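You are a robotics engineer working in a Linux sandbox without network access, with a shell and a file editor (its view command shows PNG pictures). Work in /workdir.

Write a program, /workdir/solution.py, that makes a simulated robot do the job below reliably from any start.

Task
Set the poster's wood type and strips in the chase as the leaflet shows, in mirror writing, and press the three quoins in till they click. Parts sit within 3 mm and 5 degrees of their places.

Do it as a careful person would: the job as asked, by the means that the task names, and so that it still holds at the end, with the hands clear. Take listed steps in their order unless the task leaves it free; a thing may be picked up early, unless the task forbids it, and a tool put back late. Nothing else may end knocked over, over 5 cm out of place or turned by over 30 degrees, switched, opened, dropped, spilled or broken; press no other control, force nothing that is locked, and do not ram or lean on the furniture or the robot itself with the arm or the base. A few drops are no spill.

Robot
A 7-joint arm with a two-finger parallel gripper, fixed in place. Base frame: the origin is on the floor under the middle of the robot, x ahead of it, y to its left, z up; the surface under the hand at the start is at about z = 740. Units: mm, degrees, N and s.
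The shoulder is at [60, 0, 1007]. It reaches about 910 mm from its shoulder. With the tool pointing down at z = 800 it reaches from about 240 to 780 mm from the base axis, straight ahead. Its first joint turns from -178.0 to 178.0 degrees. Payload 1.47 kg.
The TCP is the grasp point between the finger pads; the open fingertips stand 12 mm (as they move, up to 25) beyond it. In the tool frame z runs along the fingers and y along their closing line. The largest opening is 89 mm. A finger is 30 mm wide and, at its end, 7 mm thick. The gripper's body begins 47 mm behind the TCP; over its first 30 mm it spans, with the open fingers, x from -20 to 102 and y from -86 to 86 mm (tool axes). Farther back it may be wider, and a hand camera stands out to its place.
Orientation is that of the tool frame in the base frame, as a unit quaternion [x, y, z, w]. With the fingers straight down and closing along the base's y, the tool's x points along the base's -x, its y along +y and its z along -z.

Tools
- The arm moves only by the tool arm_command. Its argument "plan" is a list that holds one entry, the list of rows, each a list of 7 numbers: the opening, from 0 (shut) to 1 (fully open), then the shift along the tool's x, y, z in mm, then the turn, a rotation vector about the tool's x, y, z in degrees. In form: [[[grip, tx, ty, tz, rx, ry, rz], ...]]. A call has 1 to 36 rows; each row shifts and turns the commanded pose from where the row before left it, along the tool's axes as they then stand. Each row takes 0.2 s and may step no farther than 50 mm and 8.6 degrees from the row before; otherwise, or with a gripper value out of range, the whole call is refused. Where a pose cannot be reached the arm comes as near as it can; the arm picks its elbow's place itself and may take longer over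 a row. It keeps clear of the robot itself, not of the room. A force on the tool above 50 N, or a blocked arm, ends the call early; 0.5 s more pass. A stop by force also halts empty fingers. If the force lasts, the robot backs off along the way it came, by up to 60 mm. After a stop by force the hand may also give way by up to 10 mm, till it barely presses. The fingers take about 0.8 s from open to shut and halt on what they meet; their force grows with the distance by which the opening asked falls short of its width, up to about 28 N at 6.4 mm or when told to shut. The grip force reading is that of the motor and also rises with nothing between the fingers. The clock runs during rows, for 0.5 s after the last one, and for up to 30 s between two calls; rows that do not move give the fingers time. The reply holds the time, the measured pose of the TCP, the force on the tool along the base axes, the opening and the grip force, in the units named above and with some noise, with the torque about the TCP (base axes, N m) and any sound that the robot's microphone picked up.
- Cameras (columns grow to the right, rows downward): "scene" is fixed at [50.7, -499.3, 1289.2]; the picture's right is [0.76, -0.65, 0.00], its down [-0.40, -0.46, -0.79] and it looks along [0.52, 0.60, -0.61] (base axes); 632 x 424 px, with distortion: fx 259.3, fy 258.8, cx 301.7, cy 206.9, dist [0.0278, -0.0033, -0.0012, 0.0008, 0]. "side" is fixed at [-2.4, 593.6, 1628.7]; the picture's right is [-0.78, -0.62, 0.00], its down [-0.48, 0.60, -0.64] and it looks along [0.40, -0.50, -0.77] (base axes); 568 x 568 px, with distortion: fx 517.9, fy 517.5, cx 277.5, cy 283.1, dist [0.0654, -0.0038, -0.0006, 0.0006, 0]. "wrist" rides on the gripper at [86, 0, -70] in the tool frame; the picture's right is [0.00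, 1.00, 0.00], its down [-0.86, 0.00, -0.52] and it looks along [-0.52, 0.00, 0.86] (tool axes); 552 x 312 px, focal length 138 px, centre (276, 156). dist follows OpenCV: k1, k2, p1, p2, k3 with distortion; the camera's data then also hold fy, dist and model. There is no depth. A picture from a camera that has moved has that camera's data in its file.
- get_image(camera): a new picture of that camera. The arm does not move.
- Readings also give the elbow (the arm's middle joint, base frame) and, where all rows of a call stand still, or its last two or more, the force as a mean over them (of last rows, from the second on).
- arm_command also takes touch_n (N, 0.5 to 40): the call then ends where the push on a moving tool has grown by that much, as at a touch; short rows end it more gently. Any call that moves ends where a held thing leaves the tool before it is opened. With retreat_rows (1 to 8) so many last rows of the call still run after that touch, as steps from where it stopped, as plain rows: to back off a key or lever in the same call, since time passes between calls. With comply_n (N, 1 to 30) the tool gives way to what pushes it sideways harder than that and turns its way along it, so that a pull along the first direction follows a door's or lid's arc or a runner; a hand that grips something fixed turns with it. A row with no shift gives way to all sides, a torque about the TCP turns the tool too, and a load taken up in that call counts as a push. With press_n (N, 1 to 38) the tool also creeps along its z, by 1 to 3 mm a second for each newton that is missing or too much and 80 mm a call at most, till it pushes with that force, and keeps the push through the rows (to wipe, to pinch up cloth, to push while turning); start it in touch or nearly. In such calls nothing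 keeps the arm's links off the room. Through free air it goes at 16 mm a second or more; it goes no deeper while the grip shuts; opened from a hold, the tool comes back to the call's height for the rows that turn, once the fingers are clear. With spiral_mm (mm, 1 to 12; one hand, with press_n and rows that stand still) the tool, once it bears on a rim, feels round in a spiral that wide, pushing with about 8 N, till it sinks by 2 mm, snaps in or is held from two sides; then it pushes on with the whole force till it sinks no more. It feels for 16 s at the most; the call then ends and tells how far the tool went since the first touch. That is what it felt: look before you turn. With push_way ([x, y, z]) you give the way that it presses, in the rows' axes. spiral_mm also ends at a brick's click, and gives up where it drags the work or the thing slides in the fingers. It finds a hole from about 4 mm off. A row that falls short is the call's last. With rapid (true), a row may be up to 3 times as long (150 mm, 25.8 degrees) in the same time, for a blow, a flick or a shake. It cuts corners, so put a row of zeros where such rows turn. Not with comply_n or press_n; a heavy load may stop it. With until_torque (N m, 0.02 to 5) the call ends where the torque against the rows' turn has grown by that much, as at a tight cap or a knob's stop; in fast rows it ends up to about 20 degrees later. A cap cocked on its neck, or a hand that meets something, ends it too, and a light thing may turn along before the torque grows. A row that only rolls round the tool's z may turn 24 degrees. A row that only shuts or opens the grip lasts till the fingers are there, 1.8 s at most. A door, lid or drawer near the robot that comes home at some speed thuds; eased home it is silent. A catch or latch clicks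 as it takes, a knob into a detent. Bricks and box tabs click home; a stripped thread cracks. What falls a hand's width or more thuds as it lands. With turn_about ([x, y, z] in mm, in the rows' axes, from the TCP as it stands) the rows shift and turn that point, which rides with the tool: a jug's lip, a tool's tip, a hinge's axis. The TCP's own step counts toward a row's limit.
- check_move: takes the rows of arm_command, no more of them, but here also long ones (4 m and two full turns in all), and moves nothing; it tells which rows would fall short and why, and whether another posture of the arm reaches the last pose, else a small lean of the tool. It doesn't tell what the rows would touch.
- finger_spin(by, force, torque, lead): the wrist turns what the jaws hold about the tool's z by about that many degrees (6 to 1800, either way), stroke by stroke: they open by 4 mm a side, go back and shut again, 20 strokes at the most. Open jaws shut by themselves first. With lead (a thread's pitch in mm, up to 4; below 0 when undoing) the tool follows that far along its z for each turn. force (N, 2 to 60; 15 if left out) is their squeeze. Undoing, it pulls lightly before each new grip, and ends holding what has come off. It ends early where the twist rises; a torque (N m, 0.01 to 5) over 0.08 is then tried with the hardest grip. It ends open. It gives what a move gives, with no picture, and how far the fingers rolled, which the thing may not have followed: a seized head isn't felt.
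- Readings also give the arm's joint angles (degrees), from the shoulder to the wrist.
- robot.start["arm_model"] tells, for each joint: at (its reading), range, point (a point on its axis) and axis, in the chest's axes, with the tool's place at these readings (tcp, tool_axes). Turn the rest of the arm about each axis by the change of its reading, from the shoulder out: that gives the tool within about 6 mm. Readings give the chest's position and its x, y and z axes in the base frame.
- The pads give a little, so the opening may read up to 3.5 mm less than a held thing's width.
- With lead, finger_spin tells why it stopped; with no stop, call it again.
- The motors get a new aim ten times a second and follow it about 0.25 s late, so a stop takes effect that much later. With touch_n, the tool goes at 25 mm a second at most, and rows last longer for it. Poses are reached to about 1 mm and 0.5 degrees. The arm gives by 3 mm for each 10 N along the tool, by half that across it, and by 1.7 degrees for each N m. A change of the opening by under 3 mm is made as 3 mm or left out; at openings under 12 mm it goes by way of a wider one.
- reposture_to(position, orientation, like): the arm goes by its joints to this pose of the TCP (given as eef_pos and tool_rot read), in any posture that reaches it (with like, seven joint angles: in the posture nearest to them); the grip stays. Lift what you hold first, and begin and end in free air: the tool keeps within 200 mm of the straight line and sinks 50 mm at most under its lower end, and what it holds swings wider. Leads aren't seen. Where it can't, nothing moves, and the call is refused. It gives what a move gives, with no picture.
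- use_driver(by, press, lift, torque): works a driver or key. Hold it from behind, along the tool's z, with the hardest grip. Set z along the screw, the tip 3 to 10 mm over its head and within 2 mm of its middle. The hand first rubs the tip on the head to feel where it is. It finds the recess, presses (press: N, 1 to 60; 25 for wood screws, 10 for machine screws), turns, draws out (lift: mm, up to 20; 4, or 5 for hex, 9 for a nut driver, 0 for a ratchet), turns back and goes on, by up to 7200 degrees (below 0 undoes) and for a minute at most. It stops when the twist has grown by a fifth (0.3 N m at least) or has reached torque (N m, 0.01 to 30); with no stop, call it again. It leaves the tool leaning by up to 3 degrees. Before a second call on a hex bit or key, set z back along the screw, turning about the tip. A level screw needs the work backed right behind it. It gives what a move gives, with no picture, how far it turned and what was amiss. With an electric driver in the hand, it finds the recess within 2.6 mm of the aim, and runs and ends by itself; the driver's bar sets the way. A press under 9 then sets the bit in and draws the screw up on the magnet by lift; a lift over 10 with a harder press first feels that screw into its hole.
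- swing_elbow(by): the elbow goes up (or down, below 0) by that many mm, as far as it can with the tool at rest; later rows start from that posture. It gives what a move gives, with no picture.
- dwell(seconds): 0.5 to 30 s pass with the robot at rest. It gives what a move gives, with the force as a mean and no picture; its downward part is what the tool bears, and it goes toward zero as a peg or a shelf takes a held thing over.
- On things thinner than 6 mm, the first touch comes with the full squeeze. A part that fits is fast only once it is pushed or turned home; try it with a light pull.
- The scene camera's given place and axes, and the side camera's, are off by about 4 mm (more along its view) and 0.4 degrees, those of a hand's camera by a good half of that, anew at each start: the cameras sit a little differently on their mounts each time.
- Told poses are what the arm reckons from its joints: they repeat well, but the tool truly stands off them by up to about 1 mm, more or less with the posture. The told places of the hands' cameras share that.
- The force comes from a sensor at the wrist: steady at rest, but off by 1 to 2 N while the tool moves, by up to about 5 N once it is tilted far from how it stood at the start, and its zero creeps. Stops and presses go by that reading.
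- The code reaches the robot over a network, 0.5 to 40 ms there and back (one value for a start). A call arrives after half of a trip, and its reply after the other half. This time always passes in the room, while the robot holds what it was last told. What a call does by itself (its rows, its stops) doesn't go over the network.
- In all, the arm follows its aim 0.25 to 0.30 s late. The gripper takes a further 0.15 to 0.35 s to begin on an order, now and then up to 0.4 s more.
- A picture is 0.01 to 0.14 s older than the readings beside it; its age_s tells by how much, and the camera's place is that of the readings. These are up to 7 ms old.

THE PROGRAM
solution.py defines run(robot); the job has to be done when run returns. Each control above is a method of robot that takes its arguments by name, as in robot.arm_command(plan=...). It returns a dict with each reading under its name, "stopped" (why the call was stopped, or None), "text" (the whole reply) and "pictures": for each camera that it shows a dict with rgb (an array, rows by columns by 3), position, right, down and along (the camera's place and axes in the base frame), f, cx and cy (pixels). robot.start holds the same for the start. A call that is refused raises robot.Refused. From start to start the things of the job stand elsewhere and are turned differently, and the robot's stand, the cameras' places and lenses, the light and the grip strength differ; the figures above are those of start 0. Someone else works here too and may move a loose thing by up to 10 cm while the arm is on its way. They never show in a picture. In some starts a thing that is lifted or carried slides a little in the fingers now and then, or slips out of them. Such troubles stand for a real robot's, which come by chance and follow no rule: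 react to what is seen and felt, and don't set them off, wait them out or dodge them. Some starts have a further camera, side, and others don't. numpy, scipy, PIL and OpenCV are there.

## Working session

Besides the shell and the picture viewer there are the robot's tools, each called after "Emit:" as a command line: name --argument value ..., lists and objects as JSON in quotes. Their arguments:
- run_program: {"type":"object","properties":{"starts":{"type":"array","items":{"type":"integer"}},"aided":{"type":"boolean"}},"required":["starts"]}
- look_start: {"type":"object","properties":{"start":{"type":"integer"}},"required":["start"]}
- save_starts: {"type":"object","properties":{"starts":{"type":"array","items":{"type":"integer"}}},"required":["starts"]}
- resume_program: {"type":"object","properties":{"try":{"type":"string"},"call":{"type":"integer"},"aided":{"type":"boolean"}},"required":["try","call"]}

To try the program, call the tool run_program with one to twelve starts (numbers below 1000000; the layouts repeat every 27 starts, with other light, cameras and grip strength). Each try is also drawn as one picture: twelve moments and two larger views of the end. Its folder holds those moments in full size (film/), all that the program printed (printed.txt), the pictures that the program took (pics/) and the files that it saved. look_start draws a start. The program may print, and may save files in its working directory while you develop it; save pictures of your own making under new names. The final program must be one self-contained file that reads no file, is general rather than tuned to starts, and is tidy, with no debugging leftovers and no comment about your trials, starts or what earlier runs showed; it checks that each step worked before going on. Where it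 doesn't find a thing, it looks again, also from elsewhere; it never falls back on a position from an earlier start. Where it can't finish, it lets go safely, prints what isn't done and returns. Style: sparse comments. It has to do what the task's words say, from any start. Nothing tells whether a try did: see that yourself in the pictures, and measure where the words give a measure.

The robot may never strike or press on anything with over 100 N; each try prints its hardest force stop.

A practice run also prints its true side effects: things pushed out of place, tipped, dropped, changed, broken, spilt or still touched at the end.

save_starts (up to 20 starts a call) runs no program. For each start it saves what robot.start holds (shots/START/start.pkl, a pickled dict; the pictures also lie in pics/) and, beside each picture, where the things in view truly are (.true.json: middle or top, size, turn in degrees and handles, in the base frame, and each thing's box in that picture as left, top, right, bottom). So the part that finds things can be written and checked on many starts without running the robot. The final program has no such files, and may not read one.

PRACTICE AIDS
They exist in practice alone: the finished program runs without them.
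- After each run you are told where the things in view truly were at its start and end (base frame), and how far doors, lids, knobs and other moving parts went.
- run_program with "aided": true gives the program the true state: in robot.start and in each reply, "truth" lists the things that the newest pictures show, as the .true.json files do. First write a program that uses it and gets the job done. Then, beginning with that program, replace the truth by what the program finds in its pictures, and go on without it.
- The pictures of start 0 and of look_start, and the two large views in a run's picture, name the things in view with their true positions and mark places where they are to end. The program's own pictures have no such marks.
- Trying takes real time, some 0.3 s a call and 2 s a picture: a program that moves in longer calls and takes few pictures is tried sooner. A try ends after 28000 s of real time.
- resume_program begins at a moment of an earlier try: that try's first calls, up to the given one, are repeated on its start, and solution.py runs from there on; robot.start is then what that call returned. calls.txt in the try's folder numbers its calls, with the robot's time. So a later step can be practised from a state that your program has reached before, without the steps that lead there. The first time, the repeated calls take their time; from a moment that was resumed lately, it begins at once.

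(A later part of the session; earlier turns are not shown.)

View /workdir/v/a.png

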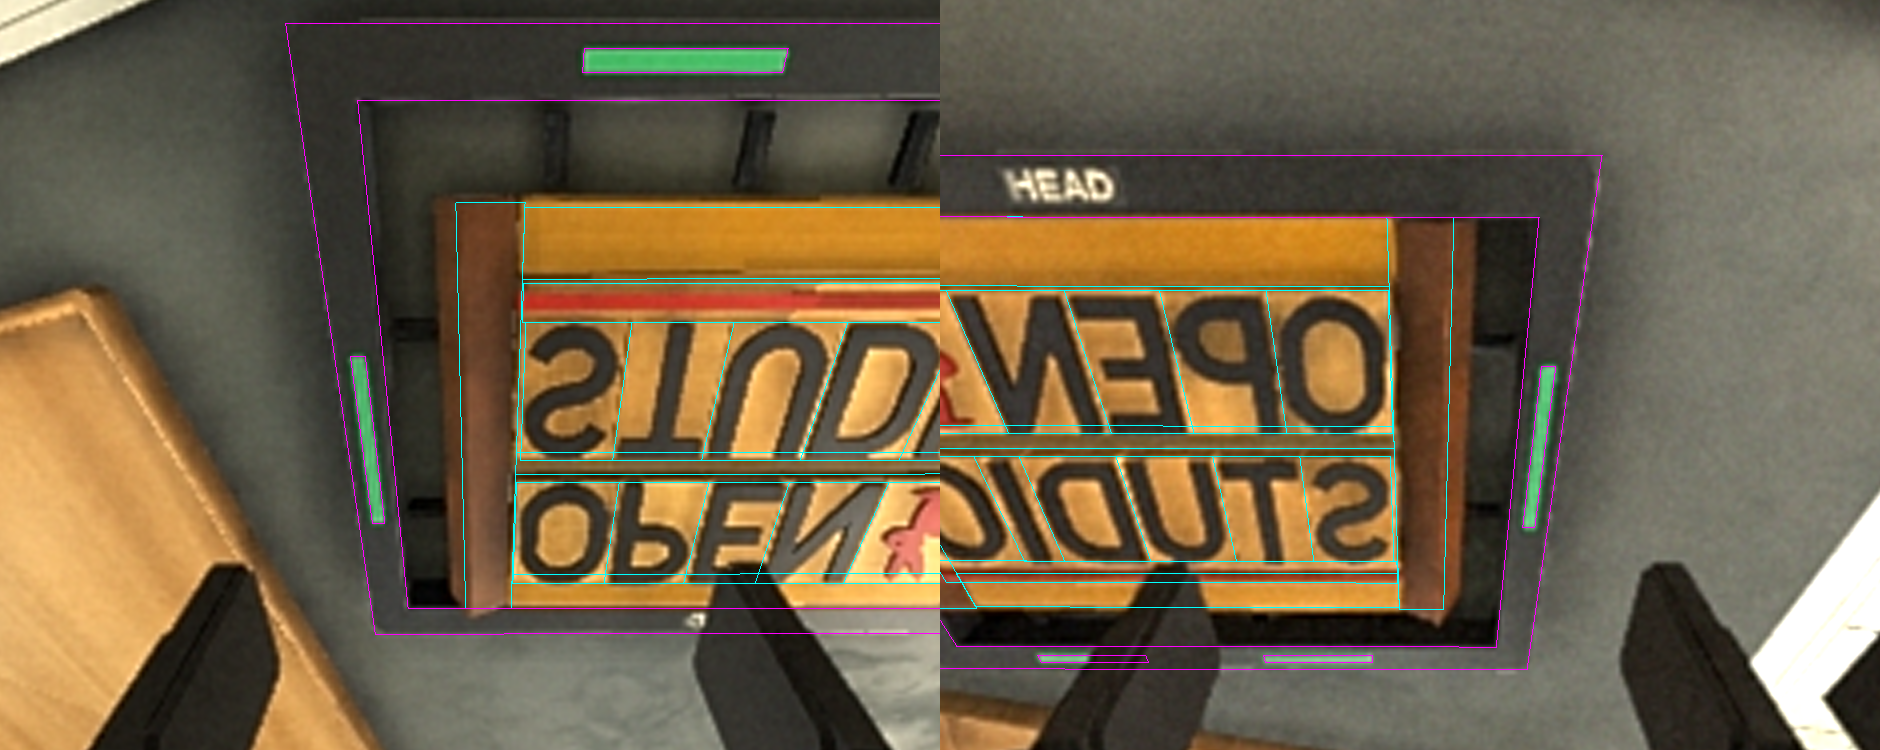

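```bash
cd /workdir
for s in 1 2 3 4 5 6; do echo == $s; grep -E "hand" runs/014_start$s/log.txt | sed 's/  */ /g; s/hand //; s/\[ /[/g' | awk '{printf "%s%s,%s %s %s; ",$1,$2,$3,$5,$6} END{print ""}'; done; for s in 1 2 3 4 5 6; do grep -E " set " runs/014_start$s/log.txt | sed 's/  */ /g; s/.* set //; s/\[ /[/; s/ strip//' | tr '\n' ';'; echo; echo; done
```

```text
== 1
[18][-0.7,0.1] 0.56 16.80; [22][2.9,1.1] 1.00 16.80; [26][-2.,-1.6] 0.72 42.00; [30][0.2,1.4] 0.59 42.00; [34][2.5,1.1] 0.64 42.00; [38][0.6,0.9] 0.64 42.00; [44][1.7,1.1] 0.67 42.00; [48][0.,1.3] 1.00 8.00; [54][0.7,1.2] 0.64 42.00; [58][2.6,1.1] 0.95 42.00; [62][1.6,0.7] 0.71 42.00; [66][0.,1.1] 0.49 42.00; [70][-1.9,-1.4] 0.98 42.00; [74][2.7,0.8] 0.80 42.00; [78][0.,0.7] 0.87 10.00; [82][3.1,1.3] 1.00 16.80; [92][-4.5,-0.4] 0.37 16.80; [99][1.4,0. -1.40 0.42; [103][0.,0.] 0.00 19.60; [107][0.3,1.3] 0.67 19.60; 
== 2
[16][0.,-0.7] 0.60 16.80; [20][-0.,1.1] 0.94 16.80; [24][-1.,1.1] 0.71 42.00; [28][-0.6,1.1] 0.87 42.00; [32][0.9,1.2] 0.69 42.00; [36][2.4,-0.8] 0.63 42.00; [40][-0.3,1. 0.50 0.76; 
== 3
[16][0.,0.8] 0.48 16.60; [20][0.6,1.4] 0.94 16.60; [24][-4.4,1.5] 0.67 41.90; [28][-3.3,1.5] 0.67 41.90; [32][0.1,-1.3] 0.93 41.90; [36][-1.3,1.2] 0.75 41.90; [40][-0.5,-0.9] 0.72 41.90; [44][0.4,1.4] 1.00 8.00; [50][-1.7,1.4] 0.83 41.90; [54][-2.7,-1. -0.50 1.00; [58][-1.2,-1.2] 0.73 41.90; [62][-1.8,1.2] 0.99 41.90; [66][0.4,-1.2] 1.00 41.90; [70][0.3,-1.3] 0.76 41.90; [74][0.5,1.4] 0.91 9.90; [79][0.8,1.6] 0.93 16.60; [83][2.5,2.6] 0.33 16.60; [87][0.3,-0. 2.40 0.42; 
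== 4
[16][1.1,-0.1] 0.60 16.70; [21][-2.,1.] 1.00 16.70; [25][-2.6,1. 1.10 0.78; [29][-1.1,-1.2] 0.72 42.00; [33][-0.1,0.9] 0.96 42.00; [37][1.3,-1.7] 0.70 42.00; [41][0.1,0.7] 0.85 42.00; [45][0.,0.4] 1.00 8.00; [51][-1.7,-1.9] 1.00 42.00; [55][-2.,-2.] 0.83 42.00; [59][-0.3,0.7] 0.74 42.00; [63][1.2,-2. 0.30 0.91; [67][-0.9,-2. 0.40 0.96; [71][-0.6,0.7] 0.81 42.00; [75][1.,0.8] 0.88 10.10; 
== 5
[18][-0.,0.6] 0.78 16.70; [22][-0.3,1.4] 1.00 16.70; [28][0.2,1.2] 0.60 42.00; [32][0.4,2.7] 0.36 42.00; [36][1.2,2.1] 0.88 42.00; [40][-0.5,1.6] 0.43 42.00; [44][1.4,1.7] 0.86 42.00; [48][-0.,2.3] 0.98 8.00; [54][1.3,1.1] 0.95 42.00; [58][3.1,-1.7] 0.49 42.00; [62][-1.8,1.5] 0.51 42.00; [66][0.,1.6] 0.44 42.00; [70][2.,1.9] 0.94 42.00; [74][-0.5,1.7] 0.69 42.00; [78][1.7,1.9] 0.77 10.10; [83][0.5,1.9] 1.00 16.70; [93][-2.9,0.4] 0.98 16.70; [100][0.4,0. -0.70 0.17; [104][0.,0.] 0.00 19.60; [108][-2.7,-0.1] 0.75 19.60; [111][-1.4,0.1] 0.58 19.60; 
== 6
[16][0.,-0.4] 0.52 16.90; [20][-2.9,-0.6] 1.00 16.90; [26][-0.3,-0.7] 0.83 42.10; [30][-1.,0.] 0.84 42.10; [34][2.1,0.8] 0.71 42.10; [38][2.2,1.4] 0.91 42.10; [42][1.4,-0.8] 0.79 42.10; [46][-0.6,0.2] 1.00 7.90; [52][-0.5,-0.3] 0.95 42.10; [56][0.7,-2. 0.20 1.00; [60][-0.,-0.6] 0.95 42.10; [64][2.,1.4] 0.88 42.10; [68][0.8,-0.8] 1.00 42.10; [72][0.7,-0.6] 0.83 42.10; [76][-1.3,-0.2] 0.61 10.10; [109][0.3,0.1] 1.00 16.90; [114][1.3,0.6] 0.38 16.90; [118][-2.3,0. -1.60 0.42; [122][-1.9,-0. 6.10 0.50; [126][-0.2,0.6] 0.67 19.40; 
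dark [-0. -0. 0.2] 1.00;long [1. -1.1 -0. ] 1.00;hare [0.1 -0.2 1.3] 0.89;N [0.5 -1. -0.6] 0.73;E [1. -0.6 0.5] 1.00;P [0.7 -0.3 0.9] 1.00;O [0.6 -0.3 0.4] 1.00;reglet [1.5 -1.2 -0.1] 0.97;O [1.9 -1.3 1.7] 0.90;I [0.6 -0.8 -0.4] 1.00;D [1.4 -0.6 -0.2] 0.77;U [1.3 -0.4 0.3] 0.89;T [0.5 -1.2 -0.9] 0.94;S [1.3 -1.5 0.4] 0.87;rule [1.6 -1. 0. ] 1.00;long [1.6 -1.2 -0.3] 1.00;dark [5.3 -0.1 0. ] 0.98;dark [4.8 -0.1 0. ] 0.98;dark [4.8 -0.1 -0. ] 0.96;dark [4.7 -0. 0.1] 0.98;short quoin [-0.5 0.5 -0.2] 0.96;short quoin [-0.6 0.5 0.1] 1.00;long quoin [0.1 1. 0.1] 1.00;

dark [0.2 0. 0. ] 1.00;long [1.6 -0.9 0.2] 1.00;hare [0.7 -1.3 -0. ] 0.95;N [1.4 -1. -0.3] 0.76;E [0.4 -0. -0.1] 1.00;P [1.8 -0.5 1.5] 1.00;O [0.8 -0.8 -0.4] 0.96;

dark [1.2 -0. 0.1] 1.00;long [0.9 -0.5 0. ] 1.00;hare [1.2 -1.1 1.6] 0.90;N [0.7 0.1 -0.9] 0.93;E [-0.1 -0.1 -0. ] 0.99;P [0.8 -0.4 -0. ] 0.99;O [0.4 -0.6 0.2] 1.00;reglet [2.3 -1. -0.1] 1.00;O [1.1 -0.4 -0.1] 0.98;I [0.7 -0.6 0.4] 0.97;D [0.8 -0.4 0.9] 1.00;U [0.7 -0.3 -0. ] 1.00;T [0.5 -0.5 -0.7] 0.99;S [1.2 -0.5 0.2] 0.87;rule [3.8 -1.8 -0.4] 1.00;rule [1. -1.8 -0. ] 1.00;long [1.2 -0.8 -0.2] 1.00;dark [1.8 -0. -0.5] 1.00;short quoin [1.8 0.3 -0.1] 1.00;

dark [2.2 -1.5 1. ] 1.00;dark [0.5 -1.6 0. ] 1.00;long [0.8 -1.5 0.2] 1.00;hare [0.3 -0. 0.7] 0.94;N [0.4 -0.5 0.5] 0.92;E [0.6 -0.3 -0.2] 1.00;P [0.6 -0.3 -0.4] 0.91;O [0.5 -0.5 0.4] 1.00;reglet [1.2 -1.4 0.3] 1.00;O [2. -0.3 -0.3] 1.00;I [0.2 -0.2 -0.1] 1.00;D [1.4 -0.9 1.4] 0.97;U [1.1 -0.3 0.5] 0.98;T [0.7 -0.3 0.1] 0.96;S [1. -0.5 1. ] 0.90;rule [1.8 -1.4 -0. ] 1.00;

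dark [0.1 -2.6 0.2] 1.00;long [2.4 -1.3 0.1] 1.00;hare [0.8 -0.6 -0.1] 0.88;N [-0. -0.3 0.2] 0.92;E [0.4 -0.4 -0.1] 1.00;P [0.9 -0.4 -1.4] 0.98;O [0.3 -0.7 -0.1] 0.85;reglet [1.4 -1. 0. ] 1.00;O [1.3 -0.6 0.4] 1.00;I [0.6 -0.2 -0. ] 1.00;D [0.5 -0.9 -0.4] 0.92;U [1.5 -0.5 -0.3] 1.00;T [0.6 -0.7 -0.4] 0.99;S [0.6 -0.3 1.9] 0.89;rule [4.2 -1.1 0. ] 1.00;rule [3. -1.4 -0. ] 0.98;long [2.6 -1.4 -0.2] 1.00;dark [5.8 -5.8 -0.2] 0.91;dark [5. -5.9 0.1] 0.91;dark [5. -5.9 -0. ] 0.89;dark [5. -5.5 -0.1] 0.91;short quoin [0.4 0.1 -0.9] 0.98;short quoin [0.6 0.1 -0.1] 0.98;long quoin [0.1 -2.5 0.2] 1.00;

dark [0.3 -0. -0.1] 1.00;long [1.8 -0.7 -0. ] 1.00;hare [1.4 -0.6 0.5] 0.92;N [0.6 -0.6 -0.9] 0.96;E [1.1 -0.2 0.1] 0.99;P [0.1 -0.4 -0.2] 0.99;O [0.5 -0.8 0.1] 0.93;reglet [1. -0.9 0.1] 1.00;O [2.2 -0.6 0.1] 1.00;I [1.4 -0.4 -1.7] 0.97;D [0.8 -0.6 -0.2] 1.00;U [0.6 -0.2 0.3] 0.92;T [0.6 -0.6 -1.3] 0.94;S [0.7 -0.5 1.8] 0.90;rule [4.2 -1.1 -0.1] 0.97;rule [2.5 -1.1 -0.1] 0.84;long [13.4 -5.8 0. ] 0.89;long [2. -2.1 0.1] 1.00;dark [1.2 -0. 0. ] 1.00;short quoin [1.9 0.1 -0.4] 1.00;short quoin [1.3 0.6 -0.5] 0.71;long quoin [0.1 2. 0.2] 1.00;
```

```bash
cd /workdir && ls && wc -l src/*.py && cat src/a_arm.py src/b_view.py
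```

```text
R.pkl
build.sh
cal.pkl
cal0.npy
collect.py
ev.sh
explib.py
geo.py
good1.py
leaf.py
lib.py
m1.py
m2.py
m3.py
meas.py
mont.py
mont2.py
ov.py
pics
runs
sh_.py
shots
solution.py
src
start0
sub.py
t1.py
t10.py
t11.py
t12.py
t13.py
t14.py
t15.py
t16.py
t17.py
t2.py
t3.py
t4.py
t5.py
t6.py
t7.py
t8.py
t9.py
up.py
v
  123 src/a_arm.py
  151 src/b_view.py
  154 src/c_parts.py
   82 src/d_chase.py
   66 src/e_plan.py
  479 src/f_job.py
   24 src/x1.py
   35 src/x2.py
   23 src/z_dev.py
 1137 total
import cv2
import numpy as np
from scipy.ndimage import gaussian_filter, map_coordinates
from scipy.optimize import least_squares
from scipy.spatial import Delaunay
from scipy.spatial.transform import Rotation

SHOULDER = np.array([60.0, 0.0, 1007.0])
CAMERA = np.array([86.0, 0.0, -70.0])
WRIST = 269.0
OPEN = 88.8


def unit(angle):
    return np.array([np.cos(np.radians(angle)), np.sin(np.radians(angle))])


def wrap(angle, period=360):
    return (angle + period / 2) % period - period / 2


def bearing(vector):
    return np.degrees(np.arctan2(vector[1], vector[0]))


def azimuth(point):
    return bearing(np.asarray(point[:2]) - SHOULDER[:2])


def attitude(pose):
    """Tool rotation of a pose (x, y, z, heading of the camera side, pitch, roll)."""
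    return Rotation.from_euler("ZYX", [pose[3], -pose[4], 180 + pose[5]], degrees=True)


def make_pose(point, heading, pitch=0.0, roll=0.0):
    middle = azimuth(point)
    return np.array([*point, middle + wrap(heading - middle), pitch, roll], float)


def raised(pose, z):
    return np.array([pose[0], pose[1], z, *pose[3:]])


def finger_length(opening):
    """How far the fingertips stand beyond the TCP."""
    return np.interp(opening, [0, 8, 18, 27, 36, 44, 53, 71, 89],
                     [24.6, 25.3, 25.6, 25.4, 24.8, 24.0, 22.5, 18.9, 12.5])


class Arm:
    def __init__(self, robot):
        self.robot = robot
        self.reading = robot.start
        self.opening = self.width
        self.pose = self.measured()
        self.clicks = 0

    @property
    def width(self):
        return self.reading["gripper_width"]

    @property
    def force(self):
        return np.array(self.reading["wrist_force"])

    def measured(self):
        point = self.reading["eef_pos"]
        heading, pitch, roll = Rotation.from_quat(self.reading["tool_rot"]).as_euler("ZYX", degrees=True)
        near = azimuth(point) - self.reading["joint angles"][6]
        return np.array([*point, near + wrap(heading - near), -pitch, wrap(roll - 180)])

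    def rows(self, poses):
        rows, last = [], self.pose
        for pose in poses:
            back = attitude(last).inv()
            turn = (back * attitude(pose)).as_rotvec(degrees=True)
            rows.append([min(self.opening / OPEN, 1.0), *back.apply(pose[:3] - last[:3]), *turn])
            last = pose
        return np.array(rows).tolist()

    def move(self, *goals, step=45.0, **options):
        """Go through the goals in straight lines; False if something stopped the arm."""
        poses, last = [], self.pose
        for goal in goals:
            change = goal - last
            count = max(np.linalg.norm(change[:3]) / step, np.linalg.norm(change[3:]) / 7.5, 1)
            poses += [last + change * t for t in np.linspace(0, 1, int(np.ceil(count)) + 1)[1:]]
            last = goal
        for part in np.array_split(poses, -(-len(poses) // 36)):
            self.reading = self.robot.arm_command(plan=[self.rows(part)], **options)
            self.clicks += any(word in str(self.reading.get("heard")) for word in ("snap", "click"))
            if self.reading.get("heard"):
                log("HEARD", self.reading["heard"])
            if not self.keep_track(np.vstack([self.pose, part])):
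                return False
        return True

    def keep_track(self, path):
        """Rows count from the commanded pose, which stays where a call ended early."""
        actual, load = self.measured(), np.linalg.norm(self.force)
        lag = actual - path[-1]
        if not self.reading["stopped"] and np.linalg.norm(lag) < 8 + load / 2:
            self.pose = path[-1] + (0.15 * lag if load < 2 and np.ptp(path, axis=0).max() > 60 else 0)
            return True
        fine = np.vstack([np.linspace(a, b, 40) for a, b in zip(path, path[1:])])
        nearest = fine[np.linalg.norm(fine - actual, axis=1).argmin()]
        self.pose = nearest if np.linalg.norm(nearest - actual) < 3 else actual
        if not self.reading["stopped"]:
            log("SHORT", lag, self.reading["text"][:600])
        return False

    def raise_elbow(self):
        """Large turns of the hand let the elbow wander to the side; bring it back up."""
        wrist = self.pose[:3] - WRIST * attitude(self.pose).apply([0, 0, 1])
        aside = (self.reading["elbow"][:2] - SHOULDER[:2]) @ unit(azimuth(wrist) + 90)
        if abs(aside) > 90:
            before = self.measured()
            self.reading = self.robot.swing_elbow(by=250)
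            log("  elbow", round(aside), round((self.reading["elbow"][:2] - SHOULDER[:2]) @ unit(azimuth(wrist) + 90)), self.measured() - before)

    def set_opening(self, opening, rows=2):
        self.opening = opening
        self.move(*[self.pose] * rows)


MOUNT_WEIGHTS = np.array([1.0, 1.0, 0.4, 12, 12, 12])


class View:
    """A wrist picture. The mount is the camera's offset from its told place (mm, degrees)."""

    def __init__(self, picture, opening, mount):
        self.rgb = picture["rgb"].astype(np.float32)
        self.told = np.array(picture["position"], float)
        self.told_axes = Rotation.from_matrix(np.transpose([picture[k] for k in ("right", "down", "along")]))
        self.focal = picture["f"]
        self.middle = np.array([picture["cx"], picture["cy"]]) - 0.5
        self.set_mount(mount)
        rows, columns = np.indices(self.rgb.shape[:2])
        aside, below = np.abs(columns - self.middle[0]), rows - self.middle[1]
        fingers = (below > 7) & (aside > 0.55 * opening - 6) & (aside < 0.72 * opening + 16 + 0.75 * below)
        self.clear = ~fingers & (below < 88) & (rows > 1) & (aside < self.middle[0] - 2)
        self.channels = {}

    def set_mount(self, mount):
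        self.position = self.told + self.told_axes.apply(mount[:3])
        self.axes = (self.told_axes * Rotation.from_rotvec(mount[3:], degrees=True)).as_matrix()

    def project(self, points):
        local = (points - self.position) @ self.axes
        return self.focal * local[..., :2] / np.maximum(local[..., 2:], 1.0) + self.middle

    def sees(self, points):
        pixels = self.project(points)
        return map_coordinates(self.clear, [pixels[..., 1], pixels[..., 0]], order=0)

    def channel(self, weights):
        if weights not in self.channels:
            self.channels[weights] = gaussian_filter(self.rgb @ np.float32(weights), 0.5)
        return self.channels[weights]

    def ortho(self, points):
        """The picture's colours at a grid of points, and where they are valid."""
        pixels = self.project(points).astype(np.float32)
        return cv2.remap(self.rgb, pixels, None, cv2.INTER_LINEAR), self.sees(points)

    def warp(self, weights, place, count, cell):
        """One channel on a level square grid of 2 * count + 1 cells around a place."""
        steps = np.array([[*unit(place[3]), 0], [*unit(place[3] + 90), 0]]) * cell
        plane = np.vstack([steps, place[:3] - self.position - count * steps.sum(0)]) @ self.axes
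        lens = np.array([[self.focal, 0, self.middle[0]], [0, self.focal, self.middle[1]], [0, 0, 1]])
        return cv2.warpPerspective(self.channel(weights), lens @ plane.T, (2 * count + 1,) * 2,
                                   flags=cv2.INTER_LINEAR | cv2.WARP_INVERSE_MAP, borderMode=cv2.BORDER_REPLICATE)


def to_world(place, points):
    """Points of a thing at place (x, y, z, yaw) in the base frame."""
    return Rotation.from_euler("z", place[3], degrees=True).apply(np.reshape(points, (-1, 3))).reshape(
        np.shape(points)) + place[:3]


def to_local(place, points):
    return to_world([0, 0, 0, -place[3]], np.asarray(points) - place[:3])


def grid(place, half_x, half_y, cell):
    xs, ys = (np.arange(-round(half / cell), round(half / cell) + 1) * cell for half in (half_x, half_y))
    return to_world(place, np.dstack([*np.meshgrid(xs, ys), np.zeros((len(ys), len(xs)))]))


def rectangle(length, width, x=0.0, y=0.0):
    return np.array([[-1, -1], [1, -1], [1, 1], [-1, 1]]) * [length / 2, width / 2] + [x, y]


class Outline:
    """Sample points along a counter-clockwise polygon whose inside is brighter in the given channel.

    Where the camera looks at its side wall, the edge seen lies `wall` lower (None: not used).
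    """

    def __init__(self, polygon, z, weights, wall=0.0, spacing=2.0, margin=1.0):
        points, normals = [], []
        for a, b in zip(polygon, np.roll(polygon, -1, 0)):
            length = np.linalg.norm(b - a)
            along, inner = (b - a) / length, max(length - 2 * margin, 0)
            count = max(int(inner / spacing) + 1, 8 if inner > 1 and len(polygon) == 4 else 1)
            for t in (np.arange(count) + 0.5) / count - 0.5:
                points.append([*((a + b) / 2 + along * t * inner), z])
                normals.append([along[1], -along[0], 0])
        self.points, self.normals = np.array(points), np.array(normals)
        self.weights, self.wall = weights, wall

    def facing(self, *directions):
        """Keep only the edges that look in the given directions."""
        keep = (self.normals[:, :2] @ np.transpose(directions)).max(1) > 0.9
        self.points, self.normals = self.points[keep], self.normals[keep]
        return self

    def search(self, view, place, reach):
        """Model points, the pixels where their edges show, the edges' normals, and how many were in sight."""
        points, normals = self.points.copy(), self.normals
        eye = to_local(place, view.position) - points
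        facing = (eye * normals).sum(1) / eye[:, 2]
        points[facing > 0, 2] -= self.wall or 0
        world = to_world(place, points)
        keep = view.sees(world) & ((self.wall is not None) | (facing < 0.04))
        points, normals, world = points[keep], normals[keep], world[keep]
        pixels = view.project(world)
        along = view.project(to_world(place, points + 0.1 * np.cross([0, 0, 1], normals))) - pixels
        across = along[:, ::-1] * [-1, 1] / np.linalg.norm(along, axis=1)[:, None]
        offsets = np.arange(-reach - 0.5, reach + 0.51, 0.5)
        line = pixels[:, None] + offsets[:, None] * across[:, None]
        image = view.channel(self.weights)
        inside, outside = (map_coordinates(image, np.moveaxis(line + s * across[:, None], 2, 0)[::-1],
                                           order=1, mode="nearest") for s in (-0.6, 0.6))
        drop = inside - outside
        best = 1 + drop[:, 1:-1].argmax(1)
        before, peak, after = (drop[np.arange(len(best)), best + k] for k in (-1, 0, 1))
        shift = offsets[best] + 0.25 * (before - after) / np.minimum(before - 2 * peak + after, -1e-6)
        good = (peak > 4) & (peak >= before) & (peak >= after)
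        return points[good], (pixels + shift[:, None] * across)[good], across[good], len(points)


def fit(views, outlines, place, reaches, free=(0, 1, 3), mount=None):
    """Fit a thing's place, and the mount if given, to edges. Returns both and the share of edges that agree."""
    place, free = np.array(place, float), list(free)
    x = np.r_[place[free], [] if mount is None else mount]

    def apply(x):
        place[free] = x[:len(free)]
        for view in views if mount is not None else ():
            view.set_mount(x[len(free):])

    def misses(x):
        apply(x)
        gaps = [((view.project(to_world(place, points)) - pixels) * across).sum(1)
                for view, points, pixels, across in found]
        return np.concatenate(gaps)

    def cost(x):
        gaps = misses(x)
        prior = [] if mount is None else x[len(free):] * MOUNT_WEIGHTS
        return np.r_[gaps / (1 + (gaps / 0.4) ** 2) ** 0.25, 0.1 * (x - begin), prior]

    for reach in reaches:
        apply(x)
        found, expected, begin = [], 0, x
        for view in views:
            *edges, counts = zip(*(outline.search(view, place, reach) for outline in outlines))
            found.append((view, *map(np.concatenate, edges)))
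            expected += sum(counts)
        x = least_squares(cost, x, max_nfev=12).x
    agreeing = np.sum(np.abs(misses(x)) < 0.7)
    return place, x[len(free):], agreeing / max(expected, 12)
```

```bash
cd /workdir && cat src/c_parts.py src/d_chase.py
```

```text
CELL = 1.5
STROKE = 6.2
INK, RED, GREEN, DARK = (0, -1, 0.6), (0.5, -1, 0.5), (-0.5, 1, -0.5), (-0.33, -0.33, -0.33)
YELLOW, PALE, BROWN, QUOIN, WARM = (0.2, 0.8, -1), (0, 1, 0), (0.5, -1, 0.2), (-1, 0.7, 0.3), (1, 0, -1)


def oval(x, y, long, short, angle=0, begin=0, end=360):
    rim = unit(np.linspace(begin, end, 25)).T * [long, short]
    return rim @ np.array([unit(angle), unit(angle + 90)]) + [x, y]


def bar(x0, y0, x1, y1):
    ends, side = np.array([[x0, y0], [x1, y1]]), unit(bearing([x1 - x0, y1 - y0]) + 90) * STROKE / 2
    return np.vstack([ends + side, ends[::-1] - side])


def bow(x, y, radius, begin, end):
    radii = np.broadcast_to(radius, 2)
    return np.vstack([oval(x, y, *(radii + STROKE / 2), 0, begin, end), oval(x, y, *(radii - STROKE / 2), 0, end, begin)])


def doubled(*pieces):
    return [*pieces, *(-piece for piece in pieces)]


# The faces as they lie in the chase: mirrored, with +y towards the head.
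FACES = {
    "O": doubled(bow(0, 5.5, 11.4, 0, 180), bar(11.4, -5.6, 11.4, 5.6)),
    "P": [bar(9.4, -20, 9.4, 20), bar(-0.4, 16.9, 9, 16.9), bar(-0.4, -1.3, 9, -1.3), bow(-0.3, 7.8, 9.1, 90, 270)],
    "E": [bar(7.9, -20, 7.9, 20), bar(-11, 16.9, 8, 16.9), bar(-8, 0, 8, 0), bar(-11, -16.9, 8, -16.9)],
    "N": doubled(bar(10.9, -20, 10.9, 20), np.array([[6.9, 20], [14, 20], [3.55, 0], [-3.55, 0]])),
    "S": doubled(bow(0, 8.5, (9.4, 8.4), -77, 150), bar(-0.1, 0, 2.4, 0.4)),
    "T": [bar(-12, 16.9, 12, 16.9), bar(0, -20, 0, 17)],
    "U": [bar(-10.4, -6.6, -10.4, 20), bar(10.4, -6.6, 10.4, 20), bow(0, -6.5, 10.4, 180, 360)],
    "D": [bar(10.4, -20, 10.4, 20), bar(0, 16.9, 10, 16.9), bar(0, -16.9, 10, -16.9), bar(-10.4, -6.5, -10.4, 6.5),
          bow(0.1, 6.4, 10.5, 90, 180), bow(0.1, -6.4, 10.5, 180, 270)],
    "I": [bar(0, -20, 0, 20)],
    "hare": [oval(-2.8, -9.1, 13, 9.4), oval(-17.1, -11, 3, 3), oval(11, 1, 6, 4.8, -20), oval(6.4, -5, 3.4, 13),
             oval(2.2, 11.2, 8, 2.3, 115), oval(8.2, 11.6, 7.3, 2.1, 88), oval(6.2, -17.3, 8, 1.8)],
}


def paint(polygons, half_x, half_y, cell):
    """Share of each cell of a grid that the polygons cover."""
    nx, ny = round(half_x / cell), round(half_y / cell)
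    canvas = np.zeros((4 * (2 * ny + 1), 4 * (2 * nx + 1)), np.uint8)
    for polygon in polygons:
        corners = (polygon / cell + [nx, ny]) * 4 + 1.5
        cv2.fillPoly(canvas, [np.int32(np.round(corners * 16))], 255, shift=4)
    return cv2.resize(canvas, (2 * nx + 1, 2 * ny + 1), interpolation=cv2.INTER_AREA) / np.float32(255)


def contours(polygons):
    found, _ = cv2.findContours(np.uint8(paint(polygons, 25, 25, 0.1) > 0.5), cv2.RETR_LIST, cv2.CHAIN_APPROX_NONE)
    return [cv2.approxPolyDP(c, 1.5, True)[::-1, 0] * 0.1 - 25 for c in found if len(c) > 60]


class Kind:
    """A sort of part. Its frame lies in the middle of its foot; it is gripped across y."""

    def __init__(self, name, size, top, weights, tint, leeway, face=None, period=180):
        self.name, self.size, self.top, self.weights, self.period = name, np.array(size, float), top, weights, period
        self.tint, self.leeway = tint, leeway
        self.is_type = name in FACES
        self.face = FACES[name] if self.is_type else [rectangle(*(face or size[:2]))]
        if self.is_type:
            self.outlines = [Outline(c, top, weights, 1.5, 1.5, 0.7) for c in contours(self.face)]
        else:
            self.outlines = [Outline(self.face[0], top, weights, 1.0 if face else None, 2.0, 1.5)]
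        half = self.size[:2] / 2 + (-0.5 if self.is_type else 5)
        self.template = gaussian_filter(paint(self.face, *half, CELL), 0.6)
        spots = grid([0, 0, top, 0], *half, CELL)
        self.inside, self.outside = (spots[where][::max(where.sum() // 30, 1)] for where in
                                     (self.template > 0.93 * self.template.max(), self.template < 0.1))
        self.turn_step = min(9, 360 / size[0])

    def doubt(self, view, places):
        """For each place: how far the colours there (green and blue over red) are from the part's."""
        colours = []
        for spots in (self.inside, self.outside):
            flat = (spots[:, 0] + 1j * spots[:, 1]) * np.exp(1j * np.radians(places[:, 3:]))
            rgb, seen = view.ortho(np.dstack([flat.real, flat.imag, flat.real * 0 + self.top]) + places[:, None, :3])
            colours.append(np.median(rgb, 1) + 1)
        inner, outer = colours
        doubt = 1.0 * ((seen.mean(1) < 0.9) | ((inner - outer) @ self.weights < (18 if self.is_type else 6)))
        if self.is_type and self.name != "hare":
            doubt += np.maximum((inner[:, 0] - inner[:, 2]) / np.maximum(outer[:, 0] - outer[:, 2], 1) - 0.45, 0)
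            inner = outer
        return doubt + 2 * np.maximum(np.abs(inner[:, 1:] / inner[:, :1] - self.tint) - self.leeway, 0).sum(1)


def letter(name, width, period=360):
    return Kind(name, (width, 42, 21), 23, INK, (0.76, 0.4), (0.08, 0.12), period=period)


KINDS = {kind.name: kind for kind in [
    letter("N", 31, 180), letter("E", 25), letter("P", 28), letter("O", 32, 180), letter("I", 14, 180),
    letter("D", 30), letter("U", 30), letter("T", 27), letter("S", 28, 180),
    Kind("hare", (46, 42, 21), 23, INK, (0.28, 0.22), (0.12, 0.14), period=360),
    Kind("long strip", (162, 17, 16), 16, YELLOW, (0.7, 0.17), (0.06, 0.06)),
    Kind("dark strip", (137, 17, 16), 16, BROWN, (0.55, 0.27), (0.05, 0.09)),
    Kind("reglet", (162, 8, 16), 16, PALE, (0.89, 0.48), (0.08, 0.12)),
    Kind("rule", (162, 10, 21), 23, RED, (0.33, 0.17), (0.14, 0.12), face=(162, 4.5)),
    Kind("short quoin", (44, 19.5, 21), 21, QUOIN, (1.85, 1.3), (0.55, 0.3)),
    Kind("long quoin", (58, 19.5, 21), 21, QUOIN, (1.85, 1.3), (0.55, 0.3)),
]}


class Part:
    def __init__(self, kind, place, score=0.0):
        self.kind, self.place, self.score = kind, np.array(place, float), score

    def gap_to(self, points):
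        """Level distance from the part's body to points; negative inside."""
        beyond = np.abs(to_local(self.place, points)[..., :2]) - self.kind.size[:2] / 2
        return np.linalg.norm(np.maximum(beyond, 0), axis=-1) + np.minimum(beyond.max(-1), 0)

    def body(self, cell=3.0):
        return grid(self.place, *np.maximum(self.kind.size[:2] / 2 - 2, 0), cell).reshape(-1, 3)

    def overlaps(self, other):
        if np.linalg.norm(self.place[:2] - other.place[:2]) > 170:
            return False
        return max(np.mean(self.gap_to(other.body()) < 0), np.mean(other.gap_to(self.body()) < 0)) > 0.35


def distinct(parts):
    """The best of each group of sightings that claim the same spot."""
    kept = []
    for part in sorted(parts, key=lambda p: (0.25 if p.kind.name == "I" else 0) - p.score):
        if not any(part.overlaps(other) for other in kept):
            kept.append(part)
    return kept


def scan(view, kind, centre, radius, floor):
    """Sightings of a kind of part within a radius of a point."""
    count = int((radius + kind.size[0] / 2 + 25) / CELL)
    hits = []
    for yaw in np.arange(0, kind.period, kind.turn_step):
        image = view.warp(kind.weights, np.array([*centre, floor + kind.top, yaw]), count, CELL)
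        score = cv2.matchTemplate(image, kind.template, cv2.TM_CCOEFF_NORMED)
        rows, columns = np.nonzero((score > 0.5) & (score == cv2.dilate(score, np.ones((9, 9)))))
        local = (np.c_[columns, rows] - np.array(score.shape[::-1]) // 2) * CELL
        points = to_world([*centre, floor, yaw], np.c_[local, rows * 0])
        hits.append(np.c_[points, rows * 0 + yaw, score[rows, columns]][np.linalg.norm(local, axis=1) < radius])
    hits = np.vstack(hits)
    hits = hits[np.argsort(-hits[:, 4])[:4000]]
    if len(hits):
        hits[:, 4] -= kind.doubt(view, hits[:, :4])
    hits = hits[hits[:, 4] > (0.7 if kind.is_type else 0.55)]
    return distinct([Part(kind, hit[:4], hit[4]) for hit in hits[np.argsort(-hits[:, 4])[:40]]])


# The chase's own frame: x to the right, y towards the head, z from the top of its walls.
CHASE_SIZE, CHASE_HEIGHT, CHASE_DEPTH = (245.0, 185.0), 21.0, 16.0
LEFT, HEAD = -108.8, 78.9
MARKS = [rectangle(4.2, 58.5, 115.9, 10.2), rectangle(44.2, 4.2, -55.9, -86.2), rectangle(44.2, 4.2, 36.4, -86.2)]
CHASE_EDGES = [Outline(mark, 0, GREEN) for mark in MARKS] + [Outline(rectangle(*CHASE_SIZE), 0, DARK, None, 5, 8)]


def turned(polygons, angle):
    return [polygon @ np.array([unit(angle), unit(angle + 90)]) for polygon in polygons]


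def spot_chase(view, table):
    """Best match of a dark frame with its green marks: score and place."""
    cell = 3.0
    points = grid([*view.position[:2], table + CHASE_HEIGHT, 0], 480, 480, cell)
    colours, valid = view.ortho(points)
    light = np.log(colours + 12)
    dark, green = light @ np.float32(DARK), np.clip(light @ np.float32(GREEN), 0, 0.3)
    green -= cv2.blur(green, (7, 7))
    best = (0.0, None)
    for yaw in range(0, 360, 4):
        inner, outer, around = (paint(turned([rectangle(245 + more, 185 + more)], yaw), 168, 168, cell)
                                for more in (-27, 0, 24))
        frame, marks = outer - inner, paint(turned(MARKS, yaw), 168, 168, cell)
        contrast = cv2.filter2D(dark, -1, frame / frame.sum() - (around - outer) / (around - outer).sum())
        score = np.maximum(contrast, 0) * cv2.filter2D(green * valid, -1, marks / marks.sum())
        at = np.unravel_index(score.argmax(), score.shape)
        if score[at] > best[0]:
            best = (score[at], np.array([*points[at], yaw]))
    return best


LEAFLET_WIDTH, LEAFLET_HEIGHT, LEAFLET_LEAN = 416.0, 262.0, 0.58


def spot_leaflet(view, chase):
    """The middle of the leaflet's lower edge, with x pointing behind it: score and place."""
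    cell, best = 3.0, (0.0, None)
    edge = np.r_[[-1.0] * 16, [1.0] * round(LEAFLET_WIDTH / cell), [-1.0] * 16][:, None] * cell / LEAFLET_WIDTH
    for yaw in azimuth(chase) + np.arange(-45, 45, 1.0):
        points = grid([*(chase[:2] + 220 * unit(yaw)), chase[2] - CHASE_HEIGHT, yaw], 135, 420, cell)
        colours, valid = view.ortho(points)
        white = np.log(colours.min(2) + 12)
        rise = np.clip(white[:, 2:] - white[:, :-2], 0, 0.8) * valid[:, 2:] * valid[:, :-2]
        score = cv2.filter2D(rise, -1, edge, borderType=cv2.BORDER_CONSTANT)
        at = np.unravel_index(score.argmax(), score.shape)
        if score[at] > best[0]:
            best = (score[at], np.array([*points[:, 1:-1][at], yaw]))
    return best


class Slot:
    """Where a part belongs, packed towards the head and the left. Its neighbours stand `beside` above the walls."""

    def __init__(self, name, x, y, yaw=0.0, beside=7.0):
        self.kind, self.beside = KINDS[name], beside
        self.place = np.array([x, y, -CHASE_DEPTH, yaw])
        self.is_quoin = "quoin" in name
        self.along, self.across = (90, 180) if yaw else (180, 90)
        self.outlines = self.kind.outlines
        if not (self.kind.is_type or self.is_quoin):
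            body = Outline(rectangle(*self.kind.size[:2]), self.kind.size[2], WARM, None, 3.0, 1.5)
            self.outlines = [body.facing(unit(-yaw), unit(-90 - yaw))]


def forme():
    """The slots in the order of the leaflet."""
    left, middle = LEFT + 17, LEFT + 17 + 81
    slots = [Slot("dark strip", LEFT + 8.5, HEAD - 68.5, 90, beside=0), Slot("long strip", middle, HEAD - 8.5, beside=0)]
    y = HEAD - 17
    for line in (["hare", *"NEPO"], ["reglet"], "OIDUTS", ["rule"], ["long strip"]):
        x, depth = left, KINDS[line[0]].size[1]
        for name in line:
            length = KINDS[name].size[0]
            slots.append(Slot(name, x + length / 2, y - depth / 2))
            x += length
        y -= depth
    slots.append(Slot("dark strip", left + 162 + 8.5, HEAD - 68.5, 90))
    return slots + [Slot("short quoin", -55.9, -68.9, beside=0), Slot("short quoin", 36.4, -68.9, beside=0),
                    Slot("long quoin", 98.6, 10.2, 90, beside=0)]
```

```bash
cd /workdir && cat src/e_plan.py src/z_dev.py
```

```text
HAND = np.array([[x, side * y, z] for side in (-1, 1) for x, y, z in [
    (15, 52, 12), (-15, 52, 12), (20, 86, -47), (-20, 86, -47), (102, 50, -47), (110, 50, -90), (60, 55, -47),
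    (40, 55, -150), (-55, 40, -150), (60, 45, -240), (-60, 45, -240), (60, 45, -320), (-60, 45, -320)]])
LEANS = sorted(((pitch, roll) for pitch in range(-15, 41, 5) for roll in range(-28, 29, 4)),
               key=lambda lean: abs(lean[0]) + 3 * abs(lean[1]))
TRAVEL = 80.0


def in_reach(pose):
    if abs(pose[3] - azimuth(pose)) > 167:
        return False
    fingers = attitude(pose).apply([0, 0, 1])
    wrist = pose[:3] - WRIST * fingers - SHOULDER
    along = wrist @ fingers
    across = np.linalg.norm(wrist - along * fingers)
    return np.hypot(across - 76, along) < 641 and across > 200


def leaflet_gap(leaflet, points):
    x, y, z = np.moveaxis(to_local(leaflet, points), -1, 0)
    front = (z * LEAFLET_LEAN - x) / np.hypot(1, LEAFLET_LEAN)
    return np.max([front, np.abs(y) - LEAFLET_WIDTH / 2, z - LEAFLET_HEIGHT, x - 200], 0).min()


def tool_points(pose, points):
    return pose[:3] + attitude(pose).apply(points)


def camera_pose(point, heading, pitch):
    """The pose that brings the wrist camera to a point."""
    return make_pose(point - attitude([0, 0, 0, heading, pitch, 0]).apply(CAMERA), heading, pitch)


def compose(frame, place):
    return np.array([*to_world(frame, place[:3]), frame[3] + place[3]])


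class Grip:
    """How the fingers stand on a part: turn from its x, shift along the pads, lean, and spare opening."""

    def __init__(self, kind, turn, shift=0.0, lean=(0, 0), spare=10.0, deeper=0.0):
        self.kind, self.turn, self.shift, self.lean, self.spare = kind, turn, shift, lean, spare
        self.width = kind.size[0 if turn % 180 else 1]
        self.upright = lean == (0, 0) and turn % 180 == 0
        self.depth = deeper + (4.8 if self.upright else 6.5)

    def pose(self, place):
        heading = place[3] + self.turn
        pose = make_pose([*(place[:2] + self.shift * unit(heading)), place[2] + self.kind.size[2] - self.depth],
                         heading, *self.lean)
        pose[:3] -= attitude(pose).apply([0, 0, finger_length(self.width)])
        lowest = tool_points(pose, self.fingertips())[:, 2].min()
        pose[2] += max(place[2] + 1.5 - lowest, 0)
        return pose

    def fingertips(self):
        inner = (self.width + self.spare) / 2
        return np.array([[x, side * y, finger_length(2 * inner)] for x in np.linspace(-15, 15, 7)
                         for y in (inner, inner + 7) for side in (-1, 1)])

    def has_room(self, place, others):
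        tips = tool_points(self.pose(place), self.fingertips())
        return all(other.gap_to(tips).min() > 1.5 for other in others
                   if other.place[2] + other.kind.top > tips[:, 2].min() - 1.5)


import pickle, traceback, time
np.set_printoptions(precision=1, suppress=True, linewidth=200, sign=' ')
LOG, PICS = [], []
def log(*a):
    LOG.append(f"[{len(PICS)}] " + " ".join(f"{x:.2f}" if isinstance(x, float) else str(x) for x in a))
_look = Job.look
def look(self):
    v = _look(self)
    PICS.append(dict(rgb=v.rgb.astype(np.uint8), position=v.told, f=v.focal, cx=v.middle[0] + .5, cy=v.middle[1] + .5, w=self.arm.width,
                     pose=self.arm.measured(), mount=self.mount.copy(), chase=self.chase, **dict(zip(("right", "down", "along"), v.told_axes.as_matrix().T))))
    return v
Job.look = look
def run(robot):
    job = Job(robot)
    try:
        job.work()
    except Exception as e:
        LOG.append(traceback.format_exc()); print(repr(e)[:200])
    import re, collections
    print("done", job.done, "clicks", job.arm.clicks, "cpu", round(time.process_time()), dict(collections.Counter(w for l in LOG for w in re.findall(r"\b[A-Z]{4,}\b", l)[:1])))
    open("log.txt", "w").write("\n".join(LOG) + "\n"); pickle.dump(PICS, open("p.pkl", "wb"))
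```

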